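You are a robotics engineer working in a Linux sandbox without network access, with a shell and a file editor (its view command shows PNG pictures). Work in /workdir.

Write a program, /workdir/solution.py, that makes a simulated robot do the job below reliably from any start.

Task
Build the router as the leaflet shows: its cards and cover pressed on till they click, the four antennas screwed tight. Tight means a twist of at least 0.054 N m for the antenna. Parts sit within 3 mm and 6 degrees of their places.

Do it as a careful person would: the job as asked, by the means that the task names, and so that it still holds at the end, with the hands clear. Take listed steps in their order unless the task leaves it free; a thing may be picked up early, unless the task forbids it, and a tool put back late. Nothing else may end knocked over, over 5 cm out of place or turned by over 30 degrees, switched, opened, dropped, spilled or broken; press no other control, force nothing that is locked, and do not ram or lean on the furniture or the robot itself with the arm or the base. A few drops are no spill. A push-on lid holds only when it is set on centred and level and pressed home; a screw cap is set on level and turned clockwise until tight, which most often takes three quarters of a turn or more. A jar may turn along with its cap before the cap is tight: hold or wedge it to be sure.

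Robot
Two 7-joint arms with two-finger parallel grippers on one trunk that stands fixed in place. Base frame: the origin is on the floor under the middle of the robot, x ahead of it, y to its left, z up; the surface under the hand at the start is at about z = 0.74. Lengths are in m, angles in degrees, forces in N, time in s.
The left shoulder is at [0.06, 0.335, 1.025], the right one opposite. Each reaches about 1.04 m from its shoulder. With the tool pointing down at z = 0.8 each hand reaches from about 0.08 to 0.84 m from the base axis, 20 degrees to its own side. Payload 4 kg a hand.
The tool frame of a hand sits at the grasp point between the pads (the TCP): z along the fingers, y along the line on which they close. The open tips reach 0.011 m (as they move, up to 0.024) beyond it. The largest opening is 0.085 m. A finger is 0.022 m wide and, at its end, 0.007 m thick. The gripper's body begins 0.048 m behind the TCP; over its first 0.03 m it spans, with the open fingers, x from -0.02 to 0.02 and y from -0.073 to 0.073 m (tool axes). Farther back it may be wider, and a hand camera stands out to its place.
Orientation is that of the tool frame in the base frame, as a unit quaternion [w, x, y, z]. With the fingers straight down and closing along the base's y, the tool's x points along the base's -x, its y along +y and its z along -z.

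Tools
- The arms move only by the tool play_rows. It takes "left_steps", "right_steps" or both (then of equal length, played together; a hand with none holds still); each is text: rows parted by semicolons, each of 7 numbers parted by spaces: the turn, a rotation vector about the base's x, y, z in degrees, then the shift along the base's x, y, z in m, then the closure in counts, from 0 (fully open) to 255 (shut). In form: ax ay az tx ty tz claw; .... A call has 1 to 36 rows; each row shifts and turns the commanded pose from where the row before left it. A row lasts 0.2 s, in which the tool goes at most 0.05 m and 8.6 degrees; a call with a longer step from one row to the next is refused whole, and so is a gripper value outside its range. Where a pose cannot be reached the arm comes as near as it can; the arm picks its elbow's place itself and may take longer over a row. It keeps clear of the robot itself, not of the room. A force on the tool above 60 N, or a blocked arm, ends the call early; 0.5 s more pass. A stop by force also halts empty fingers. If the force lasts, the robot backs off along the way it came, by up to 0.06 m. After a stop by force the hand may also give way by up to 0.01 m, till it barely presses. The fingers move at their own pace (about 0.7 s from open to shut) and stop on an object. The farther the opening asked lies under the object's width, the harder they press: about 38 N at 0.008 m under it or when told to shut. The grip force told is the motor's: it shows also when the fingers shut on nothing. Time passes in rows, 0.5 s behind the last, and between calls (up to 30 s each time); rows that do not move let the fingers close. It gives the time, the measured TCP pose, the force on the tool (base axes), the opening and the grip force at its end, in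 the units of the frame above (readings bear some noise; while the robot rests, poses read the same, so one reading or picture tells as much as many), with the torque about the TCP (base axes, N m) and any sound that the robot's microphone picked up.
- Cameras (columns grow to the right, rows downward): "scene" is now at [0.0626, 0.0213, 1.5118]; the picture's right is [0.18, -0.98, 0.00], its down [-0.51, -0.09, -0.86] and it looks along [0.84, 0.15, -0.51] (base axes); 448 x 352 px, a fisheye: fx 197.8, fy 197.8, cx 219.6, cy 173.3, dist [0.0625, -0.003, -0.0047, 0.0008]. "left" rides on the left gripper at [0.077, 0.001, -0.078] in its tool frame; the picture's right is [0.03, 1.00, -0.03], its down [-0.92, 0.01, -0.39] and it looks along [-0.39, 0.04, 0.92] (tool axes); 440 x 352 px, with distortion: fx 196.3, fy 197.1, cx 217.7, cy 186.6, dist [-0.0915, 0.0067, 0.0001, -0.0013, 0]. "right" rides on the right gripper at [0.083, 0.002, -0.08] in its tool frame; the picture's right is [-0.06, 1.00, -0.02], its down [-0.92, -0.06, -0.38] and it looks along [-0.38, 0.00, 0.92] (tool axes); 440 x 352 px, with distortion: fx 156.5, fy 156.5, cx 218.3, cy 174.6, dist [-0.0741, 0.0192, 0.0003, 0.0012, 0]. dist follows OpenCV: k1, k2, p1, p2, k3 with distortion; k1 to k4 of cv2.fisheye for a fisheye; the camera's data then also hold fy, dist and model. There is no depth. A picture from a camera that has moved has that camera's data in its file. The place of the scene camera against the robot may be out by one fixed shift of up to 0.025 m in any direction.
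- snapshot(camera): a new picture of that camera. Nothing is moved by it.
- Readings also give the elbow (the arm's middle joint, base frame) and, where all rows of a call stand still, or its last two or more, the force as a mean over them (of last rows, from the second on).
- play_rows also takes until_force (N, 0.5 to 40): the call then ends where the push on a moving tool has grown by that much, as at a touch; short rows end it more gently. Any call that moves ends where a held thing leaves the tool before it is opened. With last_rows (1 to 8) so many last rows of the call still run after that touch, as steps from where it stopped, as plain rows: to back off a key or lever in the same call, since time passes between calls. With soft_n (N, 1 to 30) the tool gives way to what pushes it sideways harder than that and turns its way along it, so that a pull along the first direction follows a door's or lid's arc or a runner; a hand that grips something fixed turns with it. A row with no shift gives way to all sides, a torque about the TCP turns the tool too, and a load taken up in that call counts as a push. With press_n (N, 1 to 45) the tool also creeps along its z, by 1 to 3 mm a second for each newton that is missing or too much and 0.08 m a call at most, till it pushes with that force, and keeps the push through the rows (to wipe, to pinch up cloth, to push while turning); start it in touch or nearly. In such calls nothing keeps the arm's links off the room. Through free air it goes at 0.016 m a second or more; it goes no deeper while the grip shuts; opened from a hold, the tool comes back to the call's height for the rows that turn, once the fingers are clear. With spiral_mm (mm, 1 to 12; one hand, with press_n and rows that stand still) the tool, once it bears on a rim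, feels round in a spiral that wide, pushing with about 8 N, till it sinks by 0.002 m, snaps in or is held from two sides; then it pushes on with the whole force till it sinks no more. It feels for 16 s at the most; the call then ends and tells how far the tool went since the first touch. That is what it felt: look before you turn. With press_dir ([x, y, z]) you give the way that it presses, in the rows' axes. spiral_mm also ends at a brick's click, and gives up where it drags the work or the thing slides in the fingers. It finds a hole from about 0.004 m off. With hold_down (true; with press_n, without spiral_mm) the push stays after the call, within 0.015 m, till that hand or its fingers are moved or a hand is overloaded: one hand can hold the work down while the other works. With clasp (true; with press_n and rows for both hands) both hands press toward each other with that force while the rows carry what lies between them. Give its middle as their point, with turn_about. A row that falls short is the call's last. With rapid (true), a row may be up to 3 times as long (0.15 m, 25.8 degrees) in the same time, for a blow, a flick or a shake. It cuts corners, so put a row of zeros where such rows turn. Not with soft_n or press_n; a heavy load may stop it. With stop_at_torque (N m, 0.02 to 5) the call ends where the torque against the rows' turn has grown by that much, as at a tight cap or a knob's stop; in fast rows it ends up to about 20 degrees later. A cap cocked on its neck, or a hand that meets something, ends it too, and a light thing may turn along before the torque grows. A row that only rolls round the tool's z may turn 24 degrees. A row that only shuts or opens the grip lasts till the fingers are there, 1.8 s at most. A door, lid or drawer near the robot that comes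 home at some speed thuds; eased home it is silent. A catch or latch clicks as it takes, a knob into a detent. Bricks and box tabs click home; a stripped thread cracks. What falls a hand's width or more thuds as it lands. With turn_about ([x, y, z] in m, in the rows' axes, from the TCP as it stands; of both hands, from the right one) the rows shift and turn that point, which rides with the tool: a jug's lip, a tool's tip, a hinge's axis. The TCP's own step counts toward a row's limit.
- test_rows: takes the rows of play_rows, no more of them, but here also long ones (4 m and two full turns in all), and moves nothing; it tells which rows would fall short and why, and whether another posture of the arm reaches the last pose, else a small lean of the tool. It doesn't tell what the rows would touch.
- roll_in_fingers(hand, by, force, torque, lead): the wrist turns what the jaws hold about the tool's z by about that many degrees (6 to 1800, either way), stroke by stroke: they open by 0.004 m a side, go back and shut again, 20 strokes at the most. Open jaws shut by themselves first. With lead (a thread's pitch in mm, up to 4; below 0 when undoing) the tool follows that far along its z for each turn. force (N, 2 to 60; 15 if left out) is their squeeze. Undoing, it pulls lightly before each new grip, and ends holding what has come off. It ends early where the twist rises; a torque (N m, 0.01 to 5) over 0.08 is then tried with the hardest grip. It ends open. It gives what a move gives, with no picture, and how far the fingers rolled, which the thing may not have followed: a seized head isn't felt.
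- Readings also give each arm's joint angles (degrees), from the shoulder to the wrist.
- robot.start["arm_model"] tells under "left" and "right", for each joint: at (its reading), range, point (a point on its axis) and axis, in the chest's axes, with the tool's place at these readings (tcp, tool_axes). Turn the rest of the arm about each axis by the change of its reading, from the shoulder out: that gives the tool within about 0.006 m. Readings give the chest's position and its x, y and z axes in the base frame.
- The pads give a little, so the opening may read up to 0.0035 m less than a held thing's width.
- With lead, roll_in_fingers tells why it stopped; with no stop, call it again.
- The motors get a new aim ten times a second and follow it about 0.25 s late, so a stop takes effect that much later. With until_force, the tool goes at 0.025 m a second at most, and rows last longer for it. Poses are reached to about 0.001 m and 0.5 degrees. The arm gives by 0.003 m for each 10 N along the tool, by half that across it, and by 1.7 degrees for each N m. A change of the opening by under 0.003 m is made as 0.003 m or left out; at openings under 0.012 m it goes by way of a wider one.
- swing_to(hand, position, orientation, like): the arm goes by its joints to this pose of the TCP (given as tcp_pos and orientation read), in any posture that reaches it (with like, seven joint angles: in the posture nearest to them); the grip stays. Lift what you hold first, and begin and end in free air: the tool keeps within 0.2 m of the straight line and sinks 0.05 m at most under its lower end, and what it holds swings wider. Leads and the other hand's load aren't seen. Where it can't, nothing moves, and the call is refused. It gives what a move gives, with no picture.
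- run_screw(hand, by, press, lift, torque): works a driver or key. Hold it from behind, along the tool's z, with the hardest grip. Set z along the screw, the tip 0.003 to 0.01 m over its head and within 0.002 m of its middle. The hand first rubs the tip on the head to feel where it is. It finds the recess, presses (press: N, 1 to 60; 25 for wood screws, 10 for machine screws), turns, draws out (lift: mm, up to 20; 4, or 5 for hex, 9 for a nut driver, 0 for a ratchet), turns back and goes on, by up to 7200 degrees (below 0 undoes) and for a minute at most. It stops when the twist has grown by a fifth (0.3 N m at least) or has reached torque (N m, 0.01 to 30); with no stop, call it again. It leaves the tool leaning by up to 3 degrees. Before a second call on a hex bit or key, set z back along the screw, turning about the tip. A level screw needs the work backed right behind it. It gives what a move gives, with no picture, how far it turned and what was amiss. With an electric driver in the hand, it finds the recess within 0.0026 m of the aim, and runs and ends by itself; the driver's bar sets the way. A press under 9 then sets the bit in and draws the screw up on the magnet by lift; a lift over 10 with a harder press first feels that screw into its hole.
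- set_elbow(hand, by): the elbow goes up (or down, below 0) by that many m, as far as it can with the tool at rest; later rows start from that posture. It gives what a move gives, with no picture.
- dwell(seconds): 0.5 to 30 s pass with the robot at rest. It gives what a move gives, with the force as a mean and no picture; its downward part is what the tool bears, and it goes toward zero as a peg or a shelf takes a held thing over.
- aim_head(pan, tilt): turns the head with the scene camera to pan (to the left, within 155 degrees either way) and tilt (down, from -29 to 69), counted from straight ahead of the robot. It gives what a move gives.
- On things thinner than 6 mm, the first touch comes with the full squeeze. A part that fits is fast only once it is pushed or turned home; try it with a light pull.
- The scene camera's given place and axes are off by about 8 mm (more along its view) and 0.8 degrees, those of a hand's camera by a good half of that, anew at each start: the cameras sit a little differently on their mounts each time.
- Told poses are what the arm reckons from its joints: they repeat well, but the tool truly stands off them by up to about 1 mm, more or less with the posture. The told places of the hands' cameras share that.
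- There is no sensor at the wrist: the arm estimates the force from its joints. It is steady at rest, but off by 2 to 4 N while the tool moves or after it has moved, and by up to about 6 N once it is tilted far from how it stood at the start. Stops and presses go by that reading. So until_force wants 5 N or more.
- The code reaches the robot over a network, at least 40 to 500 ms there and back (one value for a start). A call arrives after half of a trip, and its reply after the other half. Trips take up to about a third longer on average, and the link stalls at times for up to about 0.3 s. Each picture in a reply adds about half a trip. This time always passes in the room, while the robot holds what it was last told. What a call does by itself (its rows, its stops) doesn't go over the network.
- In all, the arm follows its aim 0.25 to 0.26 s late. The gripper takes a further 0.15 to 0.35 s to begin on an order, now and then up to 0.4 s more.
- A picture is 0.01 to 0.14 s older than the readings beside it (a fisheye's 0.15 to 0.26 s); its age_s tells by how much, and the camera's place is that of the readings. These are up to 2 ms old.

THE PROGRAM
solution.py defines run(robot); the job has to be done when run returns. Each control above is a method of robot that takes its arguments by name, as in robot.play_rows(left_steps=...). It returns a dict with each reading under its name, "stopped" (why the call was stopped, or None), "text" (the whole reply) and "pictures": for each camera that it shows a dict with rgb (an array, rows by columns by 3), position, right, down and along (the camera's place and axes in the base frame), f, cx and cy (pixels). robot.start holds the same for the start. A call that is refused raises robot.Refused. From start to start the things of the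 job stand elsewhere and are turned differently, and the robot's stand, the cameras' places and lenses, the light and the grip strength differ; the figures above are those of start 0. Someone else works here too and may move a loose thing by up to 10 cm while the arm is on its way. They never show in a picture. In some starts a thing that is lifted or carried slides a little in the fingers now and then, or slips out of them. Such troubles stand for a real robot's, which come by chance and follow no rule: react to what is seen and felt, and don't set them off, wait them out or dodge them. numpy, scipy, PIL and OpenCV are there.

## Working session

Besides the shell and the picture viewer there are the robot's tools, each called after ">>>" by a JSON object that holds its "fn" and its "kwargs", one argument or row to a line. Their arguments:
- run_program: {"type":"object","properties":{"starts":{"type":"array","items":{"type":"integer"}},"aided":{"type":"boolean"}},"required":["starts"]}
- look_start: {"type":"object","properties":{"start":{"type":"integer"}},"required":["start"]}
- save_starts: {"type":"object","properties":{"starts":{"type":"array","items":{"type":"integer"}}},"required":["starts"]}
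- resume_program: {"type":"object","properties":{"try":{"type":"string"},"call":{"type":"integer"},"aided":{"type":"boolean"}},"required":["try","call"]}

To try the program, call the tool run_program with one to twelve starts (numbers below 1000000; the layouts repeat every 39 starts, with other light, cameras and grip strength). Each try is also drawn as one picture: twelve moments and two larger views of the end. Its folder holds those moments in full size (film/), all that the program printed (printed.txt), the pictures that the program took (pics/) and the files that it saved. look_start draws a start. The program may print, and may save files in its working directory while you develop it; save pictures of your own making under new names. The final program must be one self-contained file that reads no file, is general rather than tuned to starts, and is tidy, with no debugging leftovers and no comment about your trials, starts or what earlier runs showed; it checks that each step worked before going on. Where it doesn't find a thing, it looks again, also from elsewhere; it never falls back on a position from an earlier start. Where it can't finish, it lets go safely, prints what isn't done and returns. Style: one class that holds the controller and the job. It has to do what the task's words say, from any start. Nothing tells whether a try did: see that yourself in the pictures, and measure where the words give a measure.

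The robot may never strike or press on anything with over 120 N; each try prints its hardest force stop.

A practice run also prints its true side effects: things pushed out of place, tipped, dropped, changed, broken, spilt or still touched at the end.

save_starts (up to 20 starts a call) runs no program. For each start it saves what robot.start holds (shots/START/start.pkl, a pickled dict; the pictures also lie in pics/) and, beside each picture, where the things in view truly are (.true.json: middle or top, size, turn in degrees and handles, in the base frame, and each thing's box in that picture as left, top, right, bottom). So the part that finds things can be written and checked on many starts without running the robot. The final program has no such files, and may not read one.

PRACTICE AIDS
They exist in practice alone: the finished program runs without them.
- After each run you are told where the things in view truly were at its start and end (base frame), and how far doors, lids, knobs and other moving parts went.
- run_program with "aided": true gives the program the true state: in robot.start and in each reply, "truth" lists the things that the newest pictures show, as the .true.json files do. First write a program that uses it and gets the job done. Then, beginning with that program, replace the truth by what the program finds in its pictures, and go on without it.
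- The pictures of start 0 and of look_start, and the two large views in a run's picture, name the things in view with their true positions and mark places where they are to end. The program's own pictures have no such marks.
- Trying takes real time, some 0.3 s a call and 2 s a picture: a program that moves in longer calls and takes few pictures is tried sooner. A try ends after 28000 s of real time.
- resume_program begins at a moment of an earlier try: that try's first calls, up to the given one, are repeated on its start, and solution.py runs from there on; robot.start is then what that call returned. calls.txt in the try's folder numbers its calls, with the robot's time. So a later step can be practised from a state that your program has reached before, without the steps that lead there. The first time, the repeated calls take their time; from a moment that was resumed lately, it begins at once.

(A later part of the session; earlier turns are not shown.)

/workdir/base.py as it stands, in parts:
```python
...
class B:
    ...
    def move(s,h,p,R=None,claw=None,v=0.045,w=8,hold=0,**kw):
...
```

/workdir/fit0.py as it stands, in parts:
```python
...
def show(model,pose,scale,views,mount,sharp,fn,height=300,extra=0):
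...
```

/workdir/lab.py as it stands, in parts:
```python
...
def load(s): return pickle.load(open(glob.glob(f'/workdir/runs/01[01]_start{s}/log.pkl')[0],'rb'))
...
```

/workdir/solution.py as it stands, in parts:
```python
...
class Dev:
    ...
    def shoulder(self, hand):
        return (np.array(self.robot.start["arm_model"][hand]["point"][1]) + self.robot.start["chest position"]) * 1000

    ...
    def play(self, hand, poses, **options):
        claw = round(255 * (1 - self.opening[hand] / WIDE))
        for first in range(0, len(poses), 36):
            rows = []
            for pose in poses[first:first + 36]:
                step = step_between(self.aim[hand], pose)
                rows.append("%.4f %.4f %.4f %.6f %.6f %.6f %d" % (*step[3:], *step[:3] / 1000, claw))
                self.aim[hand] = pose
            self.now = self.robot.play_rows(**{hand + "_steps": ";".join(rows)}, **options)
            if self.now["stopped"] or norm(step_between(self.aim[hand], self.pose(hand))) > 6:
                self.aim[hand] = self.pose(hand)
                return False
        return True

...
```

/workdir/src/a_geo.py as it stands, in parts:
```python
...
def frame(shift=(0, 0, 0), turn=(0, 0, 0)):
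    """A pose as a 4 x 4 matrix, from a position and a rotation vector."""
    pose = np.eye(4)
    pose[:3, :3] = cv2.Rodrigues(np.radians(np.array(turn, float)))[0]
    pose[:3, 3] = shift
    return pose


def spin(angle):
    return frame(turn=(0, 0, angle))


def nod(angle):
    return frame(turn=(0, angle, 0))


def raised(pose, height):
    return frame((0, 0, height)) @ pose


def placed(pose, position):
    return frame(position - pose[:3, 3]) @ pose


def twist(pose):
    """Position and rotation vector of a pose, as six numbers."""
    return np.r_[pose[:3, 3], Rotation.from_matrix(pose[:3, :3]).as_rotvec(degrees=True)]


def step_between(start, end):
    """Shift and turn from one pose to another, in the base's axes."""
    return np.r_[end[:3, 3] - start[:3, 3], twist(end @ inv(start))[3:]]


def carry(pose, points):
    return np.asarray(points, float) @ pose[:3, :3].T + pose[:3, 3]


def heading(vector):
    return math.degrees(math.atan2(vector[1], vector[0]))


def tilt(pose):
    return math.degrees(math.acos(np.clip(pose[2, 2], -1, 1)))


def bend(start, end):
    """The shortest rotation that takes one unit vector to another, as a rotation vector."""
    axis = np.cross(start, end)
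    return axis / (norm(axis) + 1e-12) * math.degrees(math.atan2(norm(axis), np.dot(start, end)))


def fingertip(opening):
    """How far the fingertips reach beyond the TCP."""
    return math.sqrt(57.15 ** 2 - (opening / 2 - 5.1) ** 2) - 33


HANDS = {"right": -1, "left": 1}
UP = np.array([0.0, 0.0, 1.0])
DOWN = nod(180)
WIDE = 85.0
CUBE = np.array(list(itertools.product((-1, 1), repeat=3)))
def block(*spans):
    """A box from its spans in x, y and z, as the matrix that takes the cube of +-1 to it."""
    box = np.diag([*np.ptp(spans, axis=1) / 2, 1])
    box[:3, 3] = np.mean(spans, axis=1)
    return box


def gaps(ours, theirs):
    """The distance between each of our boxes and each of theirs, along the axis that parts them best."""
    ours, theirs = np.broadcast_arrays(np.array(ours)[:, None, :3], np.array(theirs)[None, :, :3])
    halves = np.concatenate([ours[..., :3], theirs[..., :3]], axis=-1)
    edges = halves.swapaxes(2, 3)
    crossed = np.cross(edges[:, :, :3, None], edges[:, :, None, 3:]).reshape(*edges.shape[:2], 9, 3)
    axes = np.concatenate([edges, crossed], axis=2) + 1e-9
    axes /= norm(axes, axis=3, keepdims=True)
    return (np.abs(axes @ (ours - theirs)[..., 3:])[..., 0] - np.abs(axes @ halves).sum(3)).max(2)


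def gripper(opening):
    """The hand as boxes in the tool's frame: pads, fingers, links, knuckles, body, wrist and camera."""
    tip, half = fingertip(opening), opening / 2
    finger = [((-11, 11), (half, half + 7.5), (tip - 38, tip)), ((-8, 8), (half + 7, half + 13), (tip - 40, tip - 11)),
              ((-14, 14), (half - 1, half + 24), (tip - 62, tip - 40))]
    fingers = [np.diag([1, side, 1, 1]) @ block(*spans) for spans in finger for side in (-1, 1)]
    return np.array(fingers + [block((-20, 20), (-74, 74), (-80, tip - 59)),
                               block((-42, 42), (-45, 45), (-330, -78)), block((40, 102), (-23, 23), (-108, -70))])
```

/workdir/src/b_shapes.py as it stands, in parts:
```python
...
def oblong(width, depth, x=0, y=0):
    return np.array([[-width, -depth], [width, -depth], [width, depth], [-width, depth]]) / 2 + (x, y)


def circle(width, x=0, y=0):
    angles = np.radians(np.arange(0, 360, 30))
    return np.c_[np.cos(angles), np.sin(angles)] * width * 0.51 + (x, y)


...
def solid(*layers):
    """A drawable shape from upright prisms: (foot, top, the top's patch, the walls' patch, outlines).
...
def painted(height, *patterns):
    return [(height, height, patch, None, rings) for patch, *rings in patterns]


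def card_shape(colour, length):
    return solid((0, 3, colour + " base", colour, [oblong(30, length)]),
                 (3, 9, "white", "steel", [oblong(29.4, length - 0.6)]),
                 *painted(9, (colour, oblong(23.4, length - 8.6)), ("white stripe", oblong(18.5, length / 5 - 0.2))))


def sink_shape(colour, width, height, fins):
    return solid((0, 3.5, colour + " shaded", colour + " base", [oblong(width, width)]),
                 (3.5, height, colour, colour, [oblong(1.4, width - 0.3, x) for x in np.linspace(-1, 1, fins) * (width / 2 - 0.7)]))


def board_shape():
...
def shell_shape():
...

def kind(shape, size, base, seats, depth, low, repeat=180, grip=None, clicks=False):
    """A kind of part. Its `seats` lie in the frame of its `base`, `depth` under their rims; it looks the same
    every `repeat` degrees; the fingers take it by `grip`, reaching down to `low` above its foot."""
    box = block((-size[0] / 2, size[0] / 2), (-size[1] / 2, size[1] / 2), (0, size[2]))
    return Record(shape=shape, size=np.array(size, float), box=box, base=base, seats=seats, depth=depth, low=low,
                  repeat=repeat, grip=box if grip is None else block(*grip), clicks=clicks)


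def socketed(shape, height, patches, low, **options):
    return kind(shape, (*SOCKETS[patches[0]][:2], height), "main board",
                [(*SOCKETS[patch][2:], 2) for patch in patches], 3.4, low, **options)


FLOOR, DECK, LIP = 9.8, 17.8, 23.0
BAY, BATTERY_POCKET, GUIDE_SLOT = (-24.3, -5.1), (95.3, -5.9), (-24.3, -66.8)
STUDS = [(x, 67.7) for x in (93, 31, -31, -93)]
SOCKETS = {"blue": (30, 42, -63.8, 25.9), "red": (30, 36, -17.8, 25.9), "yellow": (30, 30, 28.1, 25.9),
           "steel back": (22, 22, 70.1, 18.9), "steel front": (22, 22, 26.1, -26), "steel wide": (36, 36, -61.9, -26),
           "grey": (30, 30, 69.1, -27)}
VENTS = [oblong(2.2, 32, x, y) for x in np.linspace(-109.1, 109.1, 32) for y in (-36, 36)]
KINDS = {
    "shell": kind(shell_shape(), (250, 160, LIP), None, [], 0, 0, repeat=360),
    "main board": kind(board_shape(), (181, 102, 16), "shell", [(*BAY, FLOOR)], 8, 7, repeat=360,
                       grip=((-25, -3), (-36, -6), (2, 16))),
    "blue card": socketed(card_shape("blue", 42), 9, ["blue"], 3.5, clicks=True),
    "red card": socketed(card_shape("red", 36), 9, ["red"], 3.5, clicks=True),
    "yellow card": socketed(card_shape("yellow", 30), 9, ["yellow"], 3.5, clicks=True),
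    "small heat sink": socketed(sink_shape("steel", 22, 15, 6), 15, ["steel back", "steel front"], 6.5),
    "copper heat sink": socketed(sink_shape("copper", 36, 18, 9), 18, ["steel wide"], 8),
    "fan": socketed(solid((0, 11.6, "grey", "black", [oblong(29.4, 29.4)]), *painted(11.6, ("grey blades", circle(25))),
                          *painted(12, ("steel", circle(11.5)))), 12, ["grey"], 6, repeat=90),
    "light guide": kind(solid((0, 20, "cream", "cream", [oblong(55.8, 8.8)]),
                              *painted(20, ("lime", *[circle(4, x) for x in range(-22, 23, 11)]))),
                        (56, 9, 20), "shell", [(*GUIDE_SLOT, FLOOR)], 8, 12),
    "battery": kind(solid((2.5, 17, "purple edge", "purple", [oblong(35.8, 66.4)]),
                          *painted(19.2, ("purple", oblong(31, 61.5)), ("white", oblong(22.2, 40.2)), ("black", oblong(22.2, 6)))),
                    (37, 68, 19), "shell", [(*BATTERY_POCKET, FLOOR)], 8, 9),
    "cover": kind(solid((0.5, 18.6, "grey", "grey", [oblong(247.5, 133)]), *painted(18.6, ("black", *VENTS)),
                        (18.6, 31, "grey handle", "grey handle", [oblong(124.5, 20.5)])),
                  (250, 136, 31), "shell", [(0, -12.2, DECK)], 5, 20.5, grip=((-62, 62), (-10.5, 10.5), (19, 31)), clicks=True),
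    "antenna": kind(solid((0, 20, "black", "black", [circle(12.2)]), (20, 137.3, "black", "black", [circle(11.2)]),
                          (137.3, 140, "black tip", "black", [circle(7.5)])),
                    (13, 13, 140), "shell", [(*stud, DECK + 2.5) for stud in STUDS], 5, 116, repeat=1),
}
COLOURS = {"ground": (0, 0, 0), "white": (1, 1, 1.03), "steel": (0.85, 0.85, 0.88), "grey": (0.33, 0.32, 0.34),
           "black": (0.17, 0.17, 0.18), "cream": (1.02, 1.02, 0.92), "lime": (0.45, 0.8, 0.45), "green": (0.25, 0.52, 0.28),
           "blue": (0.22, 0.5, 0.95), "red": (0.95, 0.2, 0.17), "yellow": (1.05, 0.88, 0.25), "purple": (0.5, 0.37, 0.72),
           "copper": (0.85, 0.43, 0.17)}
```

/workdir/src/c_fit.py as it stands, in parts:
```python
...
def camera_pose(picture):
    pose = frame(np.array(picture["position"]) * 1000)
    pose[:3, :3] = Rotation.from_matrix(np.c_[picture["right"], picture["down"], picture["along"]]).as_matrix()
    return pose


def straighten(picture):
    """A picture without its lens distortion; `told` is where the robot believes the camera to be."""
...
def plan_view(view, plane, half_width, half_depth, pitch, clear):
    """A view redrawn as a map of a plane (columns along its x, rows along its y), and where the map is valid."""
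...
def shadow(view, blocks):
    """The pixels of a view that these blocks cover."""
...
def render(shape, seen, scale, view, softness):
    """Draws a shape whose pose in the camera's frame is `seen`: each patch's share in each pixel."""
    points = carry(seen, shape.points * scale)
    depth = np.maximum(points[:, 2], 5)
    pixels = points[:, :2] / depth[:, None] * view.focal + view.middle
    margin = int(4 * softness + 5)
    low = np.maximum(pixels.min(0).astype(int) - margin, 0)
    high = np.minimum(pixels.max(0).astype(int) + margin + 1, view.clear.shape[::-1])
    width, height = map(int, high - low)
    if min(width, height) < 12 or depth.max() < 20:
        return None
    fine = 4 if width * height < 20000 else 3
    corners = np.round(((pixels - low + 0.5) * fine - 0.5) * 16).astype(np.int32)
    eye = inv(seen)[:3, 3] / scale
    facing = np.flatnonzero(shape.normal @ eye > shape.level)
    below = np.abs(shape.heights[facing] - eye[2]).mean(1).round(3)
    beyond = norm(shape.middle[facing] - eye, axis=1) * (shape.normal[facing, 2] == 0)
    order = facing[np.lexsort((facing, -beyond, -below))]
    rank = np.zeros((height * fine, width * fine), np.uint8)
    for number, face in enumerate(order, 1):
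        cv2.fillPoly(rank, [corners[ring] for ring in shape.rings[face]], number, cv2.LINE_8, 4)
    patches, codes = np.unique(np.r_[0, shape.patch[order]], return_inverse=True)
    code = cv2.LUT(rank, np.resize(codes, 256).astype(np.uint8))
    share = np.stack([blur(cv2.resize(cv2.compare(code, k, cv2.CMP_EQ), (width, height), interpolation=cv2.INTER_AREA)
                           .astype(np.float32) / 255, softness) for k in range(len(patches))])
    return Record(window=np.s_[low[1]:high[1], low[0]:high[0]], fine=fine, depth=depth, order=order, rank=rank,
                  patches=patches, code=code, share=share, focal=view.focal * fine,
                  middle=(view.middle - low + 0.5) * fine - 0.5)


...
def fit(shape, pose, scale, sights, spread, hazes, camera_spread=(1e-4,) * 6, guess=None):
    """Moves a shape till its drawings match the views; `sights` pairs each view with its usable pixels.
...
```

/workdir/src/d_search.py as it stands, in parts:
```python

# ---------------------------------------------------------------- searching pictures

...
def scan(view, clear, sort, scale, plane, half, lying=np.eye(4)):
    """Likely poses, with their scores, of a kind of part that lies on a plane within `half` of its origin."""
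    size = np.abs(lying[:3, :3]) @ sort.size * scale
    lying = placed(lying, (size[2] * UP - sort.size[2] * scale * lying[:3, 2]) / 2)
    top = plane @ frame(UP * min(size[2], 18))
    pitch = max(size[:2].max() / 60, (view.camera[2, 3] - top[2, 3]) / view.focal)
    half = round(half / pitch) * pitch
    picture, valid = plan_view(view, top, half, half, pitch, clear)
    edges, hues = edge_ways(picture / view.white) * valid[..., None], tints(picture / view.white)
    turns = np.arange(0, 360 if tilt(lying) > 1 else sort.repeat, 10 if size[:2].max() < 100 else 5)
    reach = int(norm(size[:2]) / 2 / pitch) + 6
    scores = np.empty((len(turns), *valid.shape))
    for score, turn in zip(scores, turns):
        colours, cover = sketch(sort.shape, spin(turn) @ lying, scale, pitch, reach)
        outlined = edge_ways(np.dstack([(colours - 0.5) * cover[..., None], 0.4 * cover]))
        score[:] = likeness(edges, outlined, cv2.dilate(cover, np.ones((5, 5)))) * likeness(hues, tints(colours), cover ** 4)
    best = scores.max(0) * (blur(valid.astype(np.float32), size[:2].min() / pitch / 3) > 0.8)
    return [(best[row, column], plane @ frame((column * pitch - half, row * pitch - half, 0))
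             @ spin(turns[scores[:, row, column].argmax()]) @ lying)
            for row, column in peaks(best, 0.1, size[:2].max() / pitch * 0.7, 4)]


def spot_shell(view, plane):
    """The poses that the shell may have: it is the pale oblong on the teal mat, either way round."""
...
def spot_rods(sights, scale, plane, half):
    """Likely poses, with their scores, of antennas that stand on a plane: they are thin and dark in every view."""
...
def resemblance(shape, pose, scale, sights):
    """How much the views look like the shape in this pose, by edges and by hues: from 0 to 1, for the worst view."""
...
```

View /workdir/v/a.png

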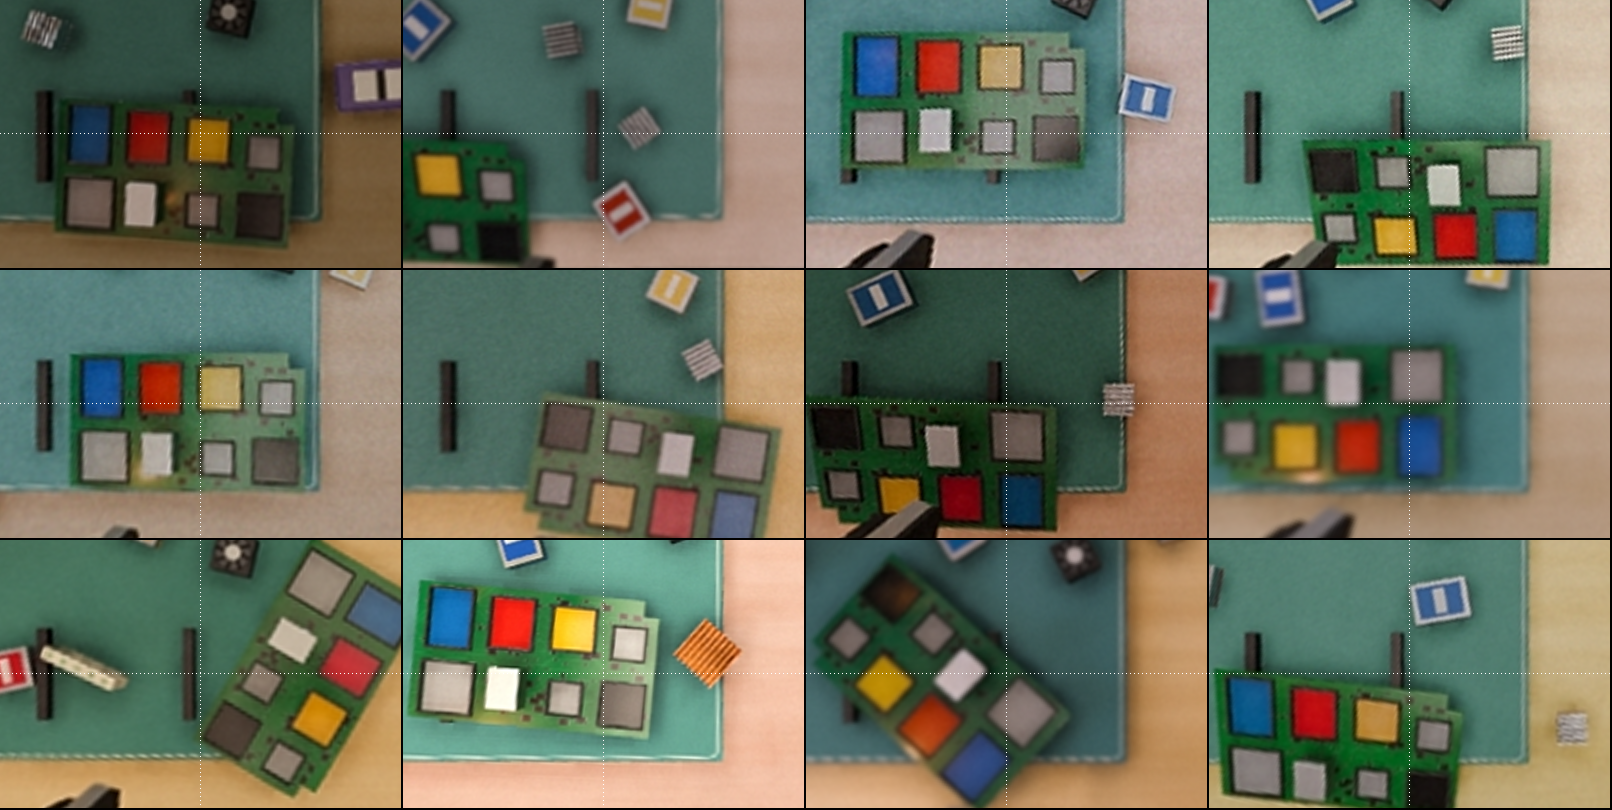

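```bash
cd /workdir && python - <<'E'
s=open('src/a_geo.py').read()
a=s.index('def gaps(');b=s.index('def gripper(')
s=s[:a]+'''def gaps(ours, theirs, enough=15.0):
    """How far each of our boxes stays from the nearest of theirs, up to `enough`; below 0 where they overlap."""
    nearest = np.full(ours.shape[:-2], enough)
    ours, theirs = ours.reshape(-1, 4, 4)[:, :3], theirs.reshape(-1, 4, 4)[:, :3]
    extents = np.abs(ours[:, None, :, :3]).sum(3) + np.abs(theirs[..., :3]).sum(2)
    one, other = np.nonzero((np.abs(ours[:, None, :, 3] - theirs[..., 3]) - extents).max(2) < enough)
    halves = np.concatenate([ours[one, :, :3], theirs[other, :, :3]], axis=2)
    edges = halves.swapaxes(1, 2)
    axes = np.concatenate([edges, np.cross(edges[:, :3, None], edges[:, None, 3:]).reshape(-1, 9, 3)], axis=1) + 1e-9
    axes /= norm(axes, axis=2, keepdims=True)
    apart = np.abs(axes @ (ours[one] - theirs[other])[..., 3:])[..., 0] - np.abs(axes @ halves).sum(2)
    np.minimum.at(nearest.reshape(-1), one, apart.max(1))
    return nearest


def beyond(box, points):
    """For each of a box's six faces, whether all the points lie outside it, or nearly."""
    half = norm(box[:3, :3], axis=0)
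    local = carry(inv(box), points) * half
    return np.r_[local.min(0), -local.max(0)] > np.tile(half, 2) - 4.5


def may_hide(box, other, eye):
    """Whether a box may stand between an eye and another box."""
    return not ((beyond(other, carry(box, CUBE)) & ~beyond(other, [eye])).any()
                or beyond(box, [*carry(other, CUBE), eye]).any())


'''+s[b:]
open('src/a_geo.py','w').write(s)

s=open('src/b_shapes.py').read()
a=s.index('def kind(');b=s.index('FLOOR, DECK, LIP =')
s=s[:a]+'''def shell_blocks():
    decks = [((-124, 124), (47, 80)), ((-124, 124), (-80, -57.3)), ((-124, -115.8), (-80, 80)), ((67.2, 124), (-80, 80))]
    lips = [((-121, 121), (y, y + 2)) for y in (-76.2, 49.8)] + [((x, x + 2), (-76, 52)) for x in (-121, 119)]
    return [((-132, 132), (-87, 87), (0, 11.5)), ((-96, 96), (65, 70.5), (DECK, 25.2)),
            *[(*deck, (0, DECK)) for deck in decks], *[(*lip, (DECK, LIP)) for lip in lips]]


def kind(shape, size, base, seats, depth, lows, repeat=180, blocks=None, clicks=False):
    """A kind of part. Its `seats` lie in the frame of its `base`, `depth` under their rims, and it looks the same
    every `repeat` degrees. The fingers take it by the last of its `blocks`, down to one of `lows` above its foot."""
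    whole = (-size[0] / 2, size[0] / 2), (-size[1] / 2, size[1] / 2), (0, size[2])
    return Record(shape=shape, size=np.array(size, float), box=block(*whole), base=base, seats=seats, depth=depth,
                  lows=lows, repeat=repeat, blocks=np.array([block(*spans) for spans in blocks or [whole]]), clicks=clicks)


def socketed(shape, height, patches, lows, **options):
    return kind(shape, (*SOCKETS[patches[0]][:2], height), "main board",
                [(*SOCKETS[patch][2:], 2) for patch in patches], 3.4, lows, **options)


def grips(sort, scale, turning):
    """Ways to hold a kind of part, as poses of the tool in its frame; `turning` adds those that can turn it over."""
    found = []
    for turn in range(0, sort.repeat, 90):
        handle = (spin(-turn) @ sort.blocks[-1])[:3] * scale
        half, middle = np.abs(handle[:, :3]).sum(1), handle[:, 3]
        tips = []
        for lean, low in itertools.product(range(-30, 51, 10), sort.lows):
            sine, cosine = nod(lean)[[0, 2], 2]
            tips.append((lean, (-12 * sine * cosine, 0, low * scale + 11 * abs(sine) - middle[2]),
                         (lean / (14 if lean > 0 else 8)) ** 2 + (low - sort.lows[0]) / 2))
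        for lean in (45, -45, 60, 75, 90, 135, -135, 180) if turning else ():
            way = nod(lean)[:3, 2].round(6)
            tips.append((lean, np.sign(way) * np.maximum(1.5 + 11 * np.abs(way[::-1]) - half, -3), 10 + abs(lean) / 15))
        for lean, tip, cost in tips:
            tool = spin(turn) @ frame(middle + tip) @ nod(lean) @ DOWN @ frame(-UP * fingertip(2 * half[1]))
            found.append(Record(tool=tool, width=2 * half[1], cost=cost + half[1] / 12))
    return found


'''+s[b:]
a=s.index('KINDS = {');b=s.index('COLOURS =')
s=s[:a]+'''KINDS = {
    "shell": kind(shell_shape(), (250, 160, LIP), None, [], 0, [], repeat=360, blocks=shell_blocks()),
    "main board": kind(board_shape(), (181, 102, 16), "shell", [(*BAY, FLOOR)], 8, [7], repeat=360,
                       blocks=[((-90.5, 90.5), (-51, 51), (0, 5.4)), ((-25, -3), (-36, -6), (2, 16))]),
    "battery": kind(solid((2.5, 17, "purple edge", "purple", [oblong(35.8, 66.4)]),
                          *painted(19.2, ("purple", oblong(31, 61.5)), ("white", oblong(22.2, 40.2)), ("black", oblong(22.2, 6)))),
                    (37, 68, 19), "shell", [(*BATTERY_POCKET, FLOOR)], 8, [9.5, 13.7]),
    "blue card": socketed(card_shape("blue", 42), 9, ["blue"], [4.2], clicks=True),
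    "red card": socketed(card_shape("red", 36), 9, ["red"], [4.2], clicks=True),
    "yellow card": socketed(card_shape("yellow", 30), 9, ["yellow"], [4.2], clicks=True),
    "copper heat sink": socketed(sink_shape("copper", 36, 18, 9), 18, ["steel wide"], [8.5]),
    "fan": socketed(solid((0, 11.6, "grey", "black", [oblong(29.4, 29.4)]), *painted(11.6, ("grey blades", circle(25))),
                          *painted(12, ("steel", circle(11.5)))), 12, ["grey"], [5, 6.8], repeat=90),
    "light guide": kind(solid((0, 20, "cream", "cream", [oblong(55.8, 8.8)]),
                              *painted(20, ("lime", *[circle(4, x) for x in range(-22, 23, 11)]))),
                        (56, 9, 20), "shell", [(*GUIDE_SLOT, FLOOR)], 8, [11, 14]),
    "small heat sink": socketed(sink_shape("steel", 22, 15, 6), 15, ["steel back", "steel front"], [7.5]),
    "cover": kind(solid((0.5, 18.6, "grey", "grey", [oblong(247.5, 133)]), *painted(18.6, ("black", *VENTS)),
                        (18.6, 31, "grey handle", "grey handle", [oblong(124.5, 20.5)])),
                  (250, 136, 31), "shell", [(0, -12.2, DECK)], 5, [21], clicks=True,
                  blocks=[((-125, 125), (-68, 68), (0, 19)), ((-62, 62), (-10.3, 10.3), (19, 31))]),
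    "antenna": kind(solid((0, 20, "black", "black", [circle(12.2)]), (20, 137.3, "black", "black", [circle(11.2)]),
                          (137.3, 140, "black tip", "black", [circle(7.5)])),
                    (13, 13, 140), "shell", [(*stud, DECK + 2.5) for stud in STUDS], 5, [116], repeat=15,
                    blocks=[((-6.5, 6.5), (-6.5, 6.5), (0, 105)), ((-6, 6), (-6, 6), (105, 140))]),
}
BENCH = np.array([block((-900, 900), (-400, 600), (-60, -8)), block((-440, 440), (-208, 132), (-60, 0)),
                  *[block((x - 4, x + 4), (-176, -107), (0, 10)) for x in (232, 341)],
                  *[block((x - 10, x + 10), (45, 65), (0, 14)) for x in (-384, -323, -262, -201)]])
LEAFLET = frame((0, 125, 0), (55, 0, 0)) @ block((-330, 330), (0, 320), (-200, 0))
UNSEEN = block((-560, -150), (-210, 170), (0, 145))
SPOTS = list(itertools.product(range(-510, 511, 170), (-140, 50)))
OTHER_FACES = [frame(turn=(90, 0, 0)), nod(90), DOWN]
'''+s[b:]
open('src/b_shapes.py','w').write(s)
s=open('src/c_fit.py').read()
s=s.replace('beyond = norm','away = norm').replace('-beyond,','-away,')
open('src/c_fit.py','w').write(s)
E
cat > src/e_class.py <<'E'


# ---------------------------------------------------------------- the controller and the job

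INSIDE = ["main board", "blue card", "red card", "yellow card", "small heat sink", "copper heat sink",
          "light guide", "battery", "fan"]
FIXED = 0.01
LEVEL = (3, 3, FIXED, FIXED, FIXED, 3)


class RouterBuilder:
    """Finds the parts with the hands' cameras and fits them in the leaflet's order."""

    def __init__(self, robot):
        self.robot, self.now, self.clicked = robot, robot.start, False
        self.hand = "right"
        self.arms = {}
        for hand, side in HANDS.items():
            shoulder = np.add(robot.start["arm_model"][hand]["point"][1], robot.start["chest position"]) * 1000
            bracket = inv(self.pose(hand)) @ camera_pose(robot.start["pictures"][hand])
            self.arms[hand] = Record(shoulder=shoulder, bracket=bracket, mount=np.eye(4), aim=self.pose(hand), opening=WIDE,
                                     home=frame((400, 420 * side, 1050)) @ spin(180) @ DOWN, white=None, whiter=None)
        self.scale, self.mat, self.load = 0.96, None, None
        self.parts = [Record(name=name, sort=sort, pose=None, seat=None, done=False, tries=0, ghosts=[])
                      for name, sort in KINDS.items() for _ in sort.seats or [None]]
        self.shell = self.parts[0]

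    # ------------------------------------------------------------ what is where

    @property
    def arm(self):
        return self.arms[self.hand]

    @property
    def zoom(self):
        return np.diag([self.scale] * 3 + [1])

    def named(self, *names):
        return [part for part in self.parts if part.name in names]

    def middle(self, part):
        return carry(part.pose, UP * part.sort.size[2] * self.scale / 2)

    def seat(self, part):
        return self.named(part.sort.base)[0].pose @ frame(np.multiply(part.seat, self.scale))

    def sits(self, part):
        """Whether a part lies in its seat, as last seen."""
        error = inv(self.seat(part)) @ part.pose
        turn = math.remainder(heading(error[:, 0]), part.sort.repeat) * (part.name != "antenna")
        return norm(error[:2, 3]) < 2.2 and -4 < error[2, 3] < 1.6 and tilt(error) < 4 and abs(turn) < 4.5

    def blocks(self, but=None):
        """The boxes of all that is known to stand on the bench."""
        return [box for part in self.parts if part.pose is not None and part is not but
                for box in part.pose @ self.zoom @ part.sort.blocks]

    def obstacles(self, but=None):
        if self.mat is None:
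            return np.array([block((200, 1200), (-900, 900), (0, 900))])
        unseen = [UNSEEN] * all(part.pose is None for part in self.named("antenna"))
        return np.array(self.blocks(but) + [self.mat @ self.zoom @ box for box in [*BENCH, *unseen]])

    def clearance(self, poses):
        """How near the hand and its load come to anything in these poses."""
        boxes = gripper(self.arm.opening)
        if self.load:
            boxes = np.r_[boxes, inv(self.load.tool) @ self.zoom @ self.load.part.sort.blocks]
        theirs = self.obstacles(self.load and self.load.part)
        if self.mat is not None:
            theirs = np.r_[theirs, [self.mat @ LEAFLET]]
        return gaps(np.array(poses)[:, None] @ boxes, theirs).min()

    # ------------------------------------------------------------ moving

    def pose(self, hand=None):
        w, x, y, z = self.now[f"{hand or self.hand}_orientation"]
        return frame(np.multiply(self.now[f"{hand or self.hand}_tcp_pos"], 1000),
                     Rotation.from_quat([x, y, z, w]).as_rotvec(degrees=True))

    def width(self):
        return max(self.now[f"{self.hand}_gripper_width"] * 1000, 0)

    def posture(self, hand, pose):
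        """The joint angles that give a pose with the elbow up; None if they come near a limit or a straight wrist."""
        upper, fore, wrist = 421, 314, 309.5
        reach = carry(pose, (0, 0, -wrist)) - self.arms[hand].shoulder
        span = norm(reach)
        if not 280 < span < 722:
            return None
        elbow = math.acos((span ** 2 - upper ** 2 - fore ** 2) / (2 * upper * fore))
        pitch = math.acos(reach[2] / span) - math.atan2(fore * math.sin(elbow), upper + fore * math.cos(elbow))
        pitch, elbow, side = math.degrees(pitch), math.degrees(elbow), HANDS[hand]
        rest = nod(-pitch - elbow) @ spin(-heading(reach)) @ pose
        joints = [-side * heading(reach), pitch, 0, elbow, side * heading(rest[:2, 2]), tilt(rest), -side * heading(rest[2, :2])]
        return joints if rest[0, 2] > 0.3 and joints[5] < 110 and abs(joints[6]) < 145 else None

    def play(self, poses, **options):
        """Moves the working hand through poses, one to a row. Tells whether it got to the last."""
        arm = self.arm
        claw = round(255 * (1 - arm.opening / WIDE))
        for first in range(0, len(poses), 36):
            rows = []
            for pose in poses[first:first + 36]:
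                step, arm.aim = step_between(arm.aim, pose), pose
                rows.append("%.4f %.4f %.4f %.6f %.6f %.6f %d" % (*step[3:], *step[:3] / 1000, claw))
            self.now = self.robot.play_rows(**{f"{self.hand}_steps": ";".join(rows)}, **options)
            self.clicked |= "click" in self.now["text"]
            if self.load:
                self.load.part.pose = self.pose() @ inv(self.load.tool)
            if self.now["stopped"] or "press_n" in options or norm(step_between(arm.aim, self.pose())) > 6:
                arm.aim = self.pose()
                return False
        return True

    def swing(self, pose):
        x, y, z, w = Rotation.from_matrix(pose[:3, :3]).as_quat().tolist()
        self.now = self.robot.swing_to(hand=self.hand, position=(pose[:3, 3] / 1000).tolist(), orientation=[w, x, y, z],
                                       like=self.posture(self.hand, pose))
        self.arm.aim = pose

    def route(self, start, end, pace=40):
        """Poses along a straight line, on which the wrist rolls the way that keeps it off its stops."""
        ends = []
        for pose in (start, end):
            lean = bend(-UP, pose[:3, 2])
            outward = heading(pose[:3, 3] - self.arm.shoulder)
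            roll = heading((spin(-outward) @ frame(turn=-lean) @ pose)[:, 0])
            ends.append(np.r_[pose[:3, 3], lean, outward + roll])
        way = ends[1] - ends[0]
        count = math.ceil(max(norm(way[:3]) / pace, (norm(way[3:6]) + abs(way[6])) / 8.4, 0.5))
        return [frame(at[:3], at[3:6]) @ spin(at[6] + 180) @ DOWN for at in np.linspace(*ends, count + 1)[1:]]

    def shift(self, by, pace=15, **options):
        return self.play(self.route(self.arm.aim, frame(by) @ self.arm.aim, pace), **options)

    def set_fingers(self, opening):
        self.arm.opening = min(opening, WIDE)
        self.play([self.arm.aim])

    def path(self, goal):
        """The lowest way to a goal, up, across and down, that is clear and within reach."""
        start, best = self.arm.aim, None
        for height in min(start[2, 3], goal[2, 3]) + np.arange(0, 300, 20):
            up, over = (raised(pose, max(height - pose[2, 3], 0)) for pose in (start, goal))
            merit = min(self.clearance([up] + self.route(up, over, 12)), 10)
            merit -= 3 * sum(self.posture(self.hand, pose) is None for pose in [up] + self.route(up, over))
            if best is None or merit > best[0] + 1:
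                best = merit, up, over
            if merit == 10:
                break
        corners = [start, *best[1:], goal]
        return [pose for here, there in zip(corners, corners[1:]) if norm(step_between(here, there)) > 1e-3
                for pose in self.route(here, there) + [there]] or [goal]

    def travel(self, goal):
        """Takes the working hand to a pose through free air. Tells whether it got there, with its load."""
        for attempt in range(3):
            if self.play(self.path(goal)):
                return self.holding() or not self.load
            if self.load and not self.holding():
                return False
            if attempt:
                self.shift(UP * max(self.arm.home[2, 3] - self.arm.aim[2, 3], 20))
                self.swing(self.arm.home)
        return False

    def go_home(self):
        self.travel(self.arm.home)
        if abs(self.now[f"{self.hand}_joint angles"][2]) > 20:
            self.swing(self.arm.home)

    def use(self, hand):
        """Makes a hand the working one; the other gets out of its way."""
        if hand != self.hand:
            self.go_home()
            self.hand = hand

    def line_up(self, goal, way, heights):
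        """Comes in toward a goal from the side of `way` by steps, taking out at each how far the arm is off."""
        for height in heights:
            error = step_between(self.pose(), frame(way * height) @ goal)
            if height == heights[-2] and norm(np.cross(error[:3], way)) < 0.3:
                return
            aim = placed(frame(turn=error[3:] * 0.7) @ self.arm.aim, self.arm.aim[:3, 3] + error[:3])
            self.play(self.route(self.arm.aim, aim, 3))

    def feel(self, goal, way, past, pace=1.0):
        """Goes on to `past` beyond a goal unless something is touched. Gives how far short of the goal it ends."""
        short = math.inf
        while True:
            before, short = short, (self.pose() - goal)[:3, 3] @ way
            if before - short < 0.7 or self.shift(-way * (short + past), pace, until_force=6):
                return (self.pose() - goal)[:3, 3] @ way
            if (self.pose() - goal)[:3, 3] @ way < 1.5:
                return (self.pose() - goal)[:3, 3] @ way

    # ------------------------------------------------------------ looking

    def picture(self):
        """A view from the working hand, in which its own fingers are marked as not clear."""
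        arm = self.arm
        view = straighten(self.robot.snapshot(camera=self.hand)["pictures"][self.hand])
        view.camera = view.told @ arm.mount
        view.clear &= 1 - cv2.dilate(shadow(view, self.pose() @ gripper(self.width())[:-1]), np.ones((3, 3)))
        teal = None if arm.whiter is None else self.mat_colour(view)
        view.white = arm.white = arm.white if teal is None else np.float32(teal * arm.whiter)
        return view

    def mat_colour(self, view):
        colours, valid = plan_view(view, self.mat @ frame((0, -38, 0)), 390, 140, 6, view.clear & 1 - shadow(view, self.blocks()))
        return np.median(colours[valid > 0], axis=0) + 1 if valid.sum() > 150 else None

    def vantage(self, point, distance, outward, across, roll):
        """The reachable, free pose nearest to one from which the camera sees a point from a given side."""
        facing = spin(heading(point - self.arm.shoulder))
        for more, farther in sorted(itertools.product(range(-60, 61, 4), range(0, 200, 20)), key=lambda c: abs(c[0]) + c[1] / 8):
            sight = facing @ frame(turn=(across, -outward - more, 0))
            pose = sight @ spin(180 + roll) @ nod(13) @ DOWN
            pose = placed(pose, point + sight[:3, 2] * (distance + farther) - carry(pose, self.arm.bracket[:3, 3]))
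            if self.posture(self.hand, pose) and self.clearance([pose]) > 14:
                return pose
        return self.arm.home

    def look(self, point, distance, outward=0, across=0, roll=0):
        self.arm.opening = WIDE
        self.travel(self.vantage(point, distance, outward, across, roll))
        return self.picture()

    def look_twice(self, point, distance, tall):
        """Two views of a point from different sides: the first from above, unless a tall thing is looked for."""
        if norm((point - self.arm.shoulder)[:2]) > 840:
            self.use(min(HANDS, key=lambda hand: norm(point - self.arms[hand].shoulder)))
        sides = ((40, -25), (40, 25)) if tall else ((0, 0), (10, 30))
        return [self.look(point, distance, *side) for side in sides]

    def sights(self, part, pose, views):
        """Pairs each view with the pixels in which nothing known can hide the part."""
        whole = pose @ self.zoom @ part.sort.box
        whole[:3, 2:] = whole[:3, 2:] @ [[0.7, 0.3], [0, 1]] if part.name in ("battery", "light guide") else whole[:3, 2:]
        return [(view, view.clear & 1 - shadow(view, [box for box in self.blocks(part) if may_hide(box, whole, view.camera[:3, 3])]))
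                for view in views]

    def refine(self, part, guess, views):
        """The pose near a guess that matches the views best, after how much they resemble the part there."""
        shape, sights = part.sort.shape, self.sights(part, guess, views)
        hazes = (1.1, 0.5) if part.name == "cover" else (2.2, 1.1, 0.5)
        spread = np.array([8, 8, 6, 12, 12, 8]) if part.name != "antenna" else np.array([6, 6, 3, 3, 3, FIXED])
        loose = fit(shape, guess, self.scale, sights, spread, hazes).pose
        found = [(resemblance(shape, loose, self.scale, sights), loose)]
        seed = guess if part.name == "cover" else loose
        if tilt(seed) < 8:
            floors = self.mat[2, 3] - np.array([0, 8 * self.scale])
            if part.seat and norm((self.seat(part) - seed)[:2, 3]) < 5:
                floors = np.array([self.seat(part)[2, 3]])
            level = frame((*seed[:2, 3], floors[np.abs(floors - seed[2, 3]).argmin()])) @ spin(heading(seed[:, 0]))
            level = fit(shape, level, self.scale, sights, np.minimum(LEVEL, spread), hazes[-2:]).pose
            score = resemblance(shape, level, self.scale, sights)
            if tilt(loose) < 3 and abs(loose[2, 3] - level[2, 3]) < 1.3:
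                return score, level
            found.append((score, level))
        return max(found, key=lambda item: item[0])

    def leads(self, part, point, views, faces):
        """Rough poses, with their scores, at which two views of a point may show the part."""
        known = [other.pose @ self.zoom @ other.sort.box for other in self.parts if other.pose is not None and other is not part
                 and not (part.tries and other.name in ("shell", "main board"))]
        if faces is None:
            return spot_rods([(view, view.clear) for view in views], self.scale, frame((*point[:2], self.mat[2, 3])), 200)
        clear, found = views[0].clear & 1 - shadow(views[0], known), []
        for lying, level in itertools.product(faces, (0, 16) if part.tries else (0,)):
            plane = frame((*point[:2], self.mat[2, 3] + level))
            found += scan(views[0], clear, part.sort, self.scale, plane, 140 + part.sort.size.max() / 3, lying)
        return [(score - 0.15 * (norm(pose[:2, 3] - point[:2]) / 170) ** 2, pose) for score, pose in found]

    def pick_out(self, part, looks, faces):
        """The best sighting of a part, as (score, pose), in pairs of views given with their points."""
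        leads = [(*lead, views) for point, views in looks for lead in self.leads(part, point, views, faces)]
        taken = part.ghosts + [self.middle(other) for other in self.named(part.name) if other is not part and other.pose is not None]
        tried, found = [], [(0, None)]
        for _, guess, views in sorted(leads, key=lambda lead: -lead[0]):
            if len(tried) < 5 and all(norm(step_between(guess, other)) > 15 for other in tried):
                score, pose = self.refine(part, guess, views)
                middle = carry(pose, UP * part.sort.size[2] / 2)
                if all(norm((middle - other)[:2]) > 12 for other in taken):
                    tried.append(guess)
                    found.append((score, pose))
        return max(found, key=lambda item: item[0])

    def find(self, parts, spots, distance):
        """Looks for parts at some spots of the bench, and for those that aren't there all over it."""
        tall = parts[0].name == "antenna"
        for area in [spots] + [[spot] for spot in sorted(SPOTS, key=lambda spot: math.dist(spot, spots[0]))]:
            points = carry(self.mat, [(*spot, 70 * tall) for spot in area])
            looks = [(point, self.look_twice(point, distance, tall)) for point in points]
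            for part in parts:
                score, pose = self.pick_out(part, looks, None if tall else [np.eye(4)])
                part.pose = pose if score > 0.4 else None
            parts = [part for part in parts if part.pose is None]
            if not parts:
                return
        raise RuntimeError(f"the {parts[0].name} is nowhere to be seen")

    def locate(self, part):
        """Measures a part's pose from close by, searching for it if it isn't where it was. Gives the views."""
        for _ in range(5):
            point, tall = self.middle(part), part.name == "antenna" and tilt(part.pose) < 45
            views = self.look_twice(point, 130 + 0.7 * part.sort.size.max(), tall)
            found = [self.refine(part, part.pose, views)]
            if found[0][0] < 0.6:
                found.append(self.pick_out(part, [(point, views)], None if tall else [np.eye(4)]))
            score, pose = max(found, key=lambda item: item[0])
            if score > 0.45:
                part.pose = pose
                if norm(self.middle(part) - point) < 30:
                    return views
            else:
                part.ghosts.append(point)
                part.pose = None
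                self.find([part], [carry(inv(self.mat), point)[:2]], 240 + 0.4 * part.sort.size.max())
        raise RuntimeError(f"the {part.name} can't be made out")

    def check_base(self, part, views):
        """Measures anew what a part is to sit on, since that has some play."""
        base = self.named(part.sort.base)[0]
        spread = (1, 1, FIXED, FIXED, FIXED, 0.4)
        base.pose = fit(base.sort.shape, base.pose, self.scale, self.sights(base, base.pose, views), spread, (1.1, 0.5)).pose

    def find_shell(self):
        shape = self.shell.sort.shape
        for point in np.array([(620, 0, 760), (560, -250, 760), (560, 220, 760), (420, 0, 760), (780, -100, 760)]):
            view = self.look(point, 400)
            found = []
            for top in spot_shell(view, frame(point)):
                view.white = self.shell_colour(view, top)
                pose = fit(shape, raised(top, -15), self.scale, [(view, view.clear)], (10, 10, 20, FIXED, FIXED, 5), (2, 0.5)).pose
                found.append((resemblance(shape, pose, self.scale, [(view, view.clear)]), pose))
            score, pose = max(found, key=lambda item: item[0], default=(0, None))
            if score > 0.45:
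                self.mat = self.shell.pose = pose
                return
        raise RuntimeError("the router's shell is nowhere to be seen")

    @staticmethod
    def shell_colour(view, top):
        return np.float32(np.percentile(plan_view(view, top, 100, 60, 4, view.clear)[0], 75, axis=(0, 1)))

    def calibrate(self, hand, spread):
        """Views the shell from all round, to learn its pose and size and how the hand's camera really sits."""
        self.use(hand)
        arm, shell = self.arm, self.shell
        sides = ((280, 0, 0, 0), (230, 10, 0, 90), (220, 10, -35, 30), (200, 30, 0, 0), (220, 10, 35, -30),
                 (230, 10, 0, -90), (160, -15, 0, 0))
        views = [self.look(carry(shell.pose, UP * 20), *side) for side in sides]
        found = fit(shell.sort.shape, shell.pose, self.scale, [(view, view.clear) for view in views], spread,
                    (5, 3, 1.5, 0.5), (5, 5, 8, 0.6, 0.6, 0.6))
        self.mat = shell.pose = found.pose
        self.scale, arm.mount = found.scale, found.shifted
        for view in views:
            view.camera = view.told @ arm.mount
        whites = [self.shell_colour(view, raised(shell.pose, DECK)) for view in views[:-1]]
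        arm.white = whites[0]
        arm.whiter = np.median([white / self.mat_colour(view) for white, view in zip(whites, views)], axis=0)

    # ------------------------------------------------------------ planning

    def holds(self, part, pose, options):
        """For each hand and grip, the best way to hold a part that lies in a pose; with endless cost if there is none."""
        rooms = np.array([2.5, 4.5, 8, 11])
        obstacles = self.obstacles(part)
        likes = np.array([pose @ spin(turn) for turn in range(0, 360, part.sort.repeat)])
        found = []
        for grip in options:
            tools = likes @ grip.tool
            boxes = tools[:, None, None] @ np.array([gripper(min(grip.width + 2 * room, WIDE)) for room in rooms])
            free = np.cumprod(gaps(boxes, obstacles, 1.0).min(2) > -0.2, axis=1).sum(1)
            brush = -gaps(boxes[:, 0], self.mat @ LEAFLET, 0.0).sum(1)
            for hand in HANDS:
                best = Record(cost=math.inf)
                for k in np.flatnonzero(free * (tools[:, 2, 2] < 0.05) * (np.abs(tools[:, 2, 1]) < 0.65)):
                    joints = self.posture(hand, tools[k])
                    if joints and self.posture(hand, raised(tools[k], 50)):
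                        room = rooms[free[k] - 1]
                        cost = grip.cost / 2 + 50 / room ** 2 + brush[k] / 25 + (joints[6] / 130) ** 2
                        if cost < best.cost:
                            best = Record(cost=cost, hand=hand, grip=grip, pose=likes[k], opening=grip.width + 1.3 * room + 2)
                found.append(best)
        return found

    def rests(self, part):
        """Poses at a free spot of the mat in which a part may be put down, to take it anew."""
        size = part.sort.size * self.scale
        others = np.array(self.blocks(part) + list(self.mat @ self.zoom @ BENCH[2:]))
        spots = np.array([self.mat @ frame((x, y, 0)) for x in range(-100, 301, 20) for y in (-140, -30)])
        room = gaps(spots @ block((-1, 1), (-1, 1), (0, 10)), others, norm(size) / 2 + 25)
        spot = spots[np.argmax(room - np.abs(spots[:, 1, 3]) / 20)]
        faces = [np.eye(4)] * (part.name != "antenna")
        if tilt(part.pose) > 45:
            faces += [nod(90) @ spin(turn) for turn in range(0, part.sort.repeat, 90)]
        return [spot @ spin(turn) @ grounded(face, size) for face in faces for turn in range(0, 360 if tilt(face) else part.sort.repeat, 45)]

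    def plan(self, part):
        """The first of the fewest and easiest moves that bring a part to its seat: how to hold it before and after."""
        options = grips(part.sort, self.scale, tilt(part.pose) > 45)
        holds = [self.holds(part, pose, options) for pose in (part.pose, self.seat(part))]
        if min(first.cost + last.cost for first, last in zip(*holds)) > 11:
            holds += [self.holds(part, pose, options) for pose in self.rests(part)]
        costs = np.array([[hold.cost for hold in row] for row in holds])
        moves = costs[:, None] + costs + 5
        to_go = np.where(np.arange(len(holds)) == 1, 0, math.inf)
        for _ in range(3):
            to_go = np.minimum(to_go, (moves.min(2) + to_go).min(1))
        total = moves[0] + to_go[:, None]
        stop, choice = np.unravel_index(total.argmin(), total.shape)
        return (holds[0][choice], holds[stop][choice], stop == 1) if total.min() < math.inf else None

    # ------------------------------------------------------------ handling

    def holding(self):
        return bool(self.load) and abs(self.width() - self.load.width) < 4.5

    def let_go(self, opening, rise):
        self.load = None
        self.set_fingers(opening)
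        self.shift(rising(self.arm.aim) * rise)

    def take(self, part, hold, views):
        """Picks a part up, after a last look that it still lies there. Tells whether the hand holds it."""
        self.use(hold.hand)
        part.pose, grip = hold.pose, hold.grip
        way, rise = rising(part.pose @ grip.tool), part.sort.size[2] - part.sort.lows[0] + 14
        self.arm.opening = min(hold.opening, WIDE)
        if not self.travel(frame(way * (rise + 8)) @ part.pose @ grip.tool):
            return False
        score, pose = self.refine(part, part.pose, views + [self.picture()])
        if score < 0.35 or norm((pose - part.pose)[:3, 3]) > 4:
            return False
        part.pose, goal = pose, pose @ grip.tool
        self.line_up(goal, way, (rise, rise - 5, rise - 7, rise - 9))
        if self.feel(goal, way, 0, 2) < 2.5:
            self.set_fingers(0)
            error = twist(inv(goal) @ self.pose()) * (1, 0, 1, 0, 1, 0)
            self.load = Record(part=part, width=grip.width, tool=grip.tool @ frame(error[:3], error[3:]))
            if self.holding():
                self.shift(UP * 30, 8)
                return True
        self.let_go(hold.opening, rise)
        return False

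    def check_load(self, view):
        """Measures how the part sits in the fingers now."""
        part = self.load.part
        sights = self.sights(part, part.pose, [view])
        pose = fit(part.sort.shape, part.pose, self.scale, sights, (3, 3, 3, 4, 4, 2), (1.1, 0.5)).pose
        error = step_between(part.pose, pose)
        if norm(error[:3]) < 2.5 and norm(error[3:]) < 4:
            pose = fit(part.sort.shape, part.pose, self.scale, sights, (0.5, 0.5, FIXED, FIXED, FIXED, 0.3), (0.5,)).pose
        part.pose, self.load.tool = pose, inv(pose) @ self.pose()

    def put(self, part, hold, seating):
        """Carries the load to its place and lowers it there, feeling for the seat if it comes down on the rim."""
        depth = part.sort.depth * self.scale * seating
        likeness_turn = inv(self.seat(part)) @ hold.pose
        if self.holding() and self.travel(raised(hold.pose @ self.load.tool, depth + 12)):
            view = self.picture()
            self.check_load(view)
            if seating:
                self.check_base(part, [view])
            goal = (self.seat(part) @ likeness_turn if seating else hold.pose) @ self.load.tool
            self.line_up(goal, UP, depth + np.array([8, 5, 3.5, 2.7, 2]))
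            if self.feel(goal, UP, 5) > max(depth / 2, 1.8) and seating:
                self.play([self.arm.aim] * 3, press_n=8, spiral_mm=3, press_dir=[0, 0, -1])
        if self.holding():
            self.let_go(min(hold.opening, hold.grip.width + 9), part.sort.size[2] - part.sort.lows[0] + 20)
        else:
            self.load = None
            part.pose = frame((*part.pose[:2, 3], self.mat[2, 3])) @ spin(heading(part.pose[:, 0]))

    def press(self, part):
        """Presses a part home with the shut fingertips. Tells whether it clicked."""
        top = carry(part.pose, UP * part.sort.size[2] * self.scale)
        for lean, hand in sorted(itertools.product(range(0, 50, 5), HANDS), key=lambda c: c[0] + 22 * (c[1] != self.hand)):
            pose = spin(heading(top - self.arms[hand].shoulder) + 180) @ nod(lean) @ DOWN
            pose = placed(pose, top - carry(pose, (-min(lean, 11), 0, fingertip(0))))
            if self.posture(hand, pose) and self.posture(hand, raised(pose, 30)):
                self.use(hand)
                self.arm.opening = 0
                if self.travel(raised(pose, 10)) and self.feel(pose, UP, 6, 1.5) < 3:
                    for force in (20, 32, 45):
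                        if not self.clicked:
                            self.play([self.arm.aim] * 6, press_n=force, press_dir=[0, 0, -1])
                self.shift(UP * 40)
                break
        return self.clicked

    def strokes(self, part):
        """The hand, and its poses, for the longest clockwise stroke on an antenna that stands on its stud."""
        obstacles, found = self.obstacles(part), []
        for hand, grip in itertools.product(HANDS, grips(part.sort, self.scale, False)):
            facing = frame(part.pose[:3, 3]) @ spin(heading(part.pose[:3, 3] - self.arms[hand].shoulder) + 180)
            poses = []
            for turn in np.arange(4.2, 110, 8.4):
                ends = np.array([facing @ spin(sign * turn) @ grip.tool for sign in (1, -1)])
                if not all(self.posture(hand, raised(end, 15)) for end in ends) or gaps(ends[:, None] @ gripper(26), obstacles).min() < 5:
                    break
                poses = [ends[0], *poses, ends[1]]
            found.append((len(poses) - grip.cost - 3 * (hand != self.hand), hand, poses))
        return max(found, key=lambda item: item[0])[1:]

    def screw(self, part):
        """Screws an antenna down stroke by stroke. Tells whether it came tight."""
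        hand, poses = self.strokes(part)
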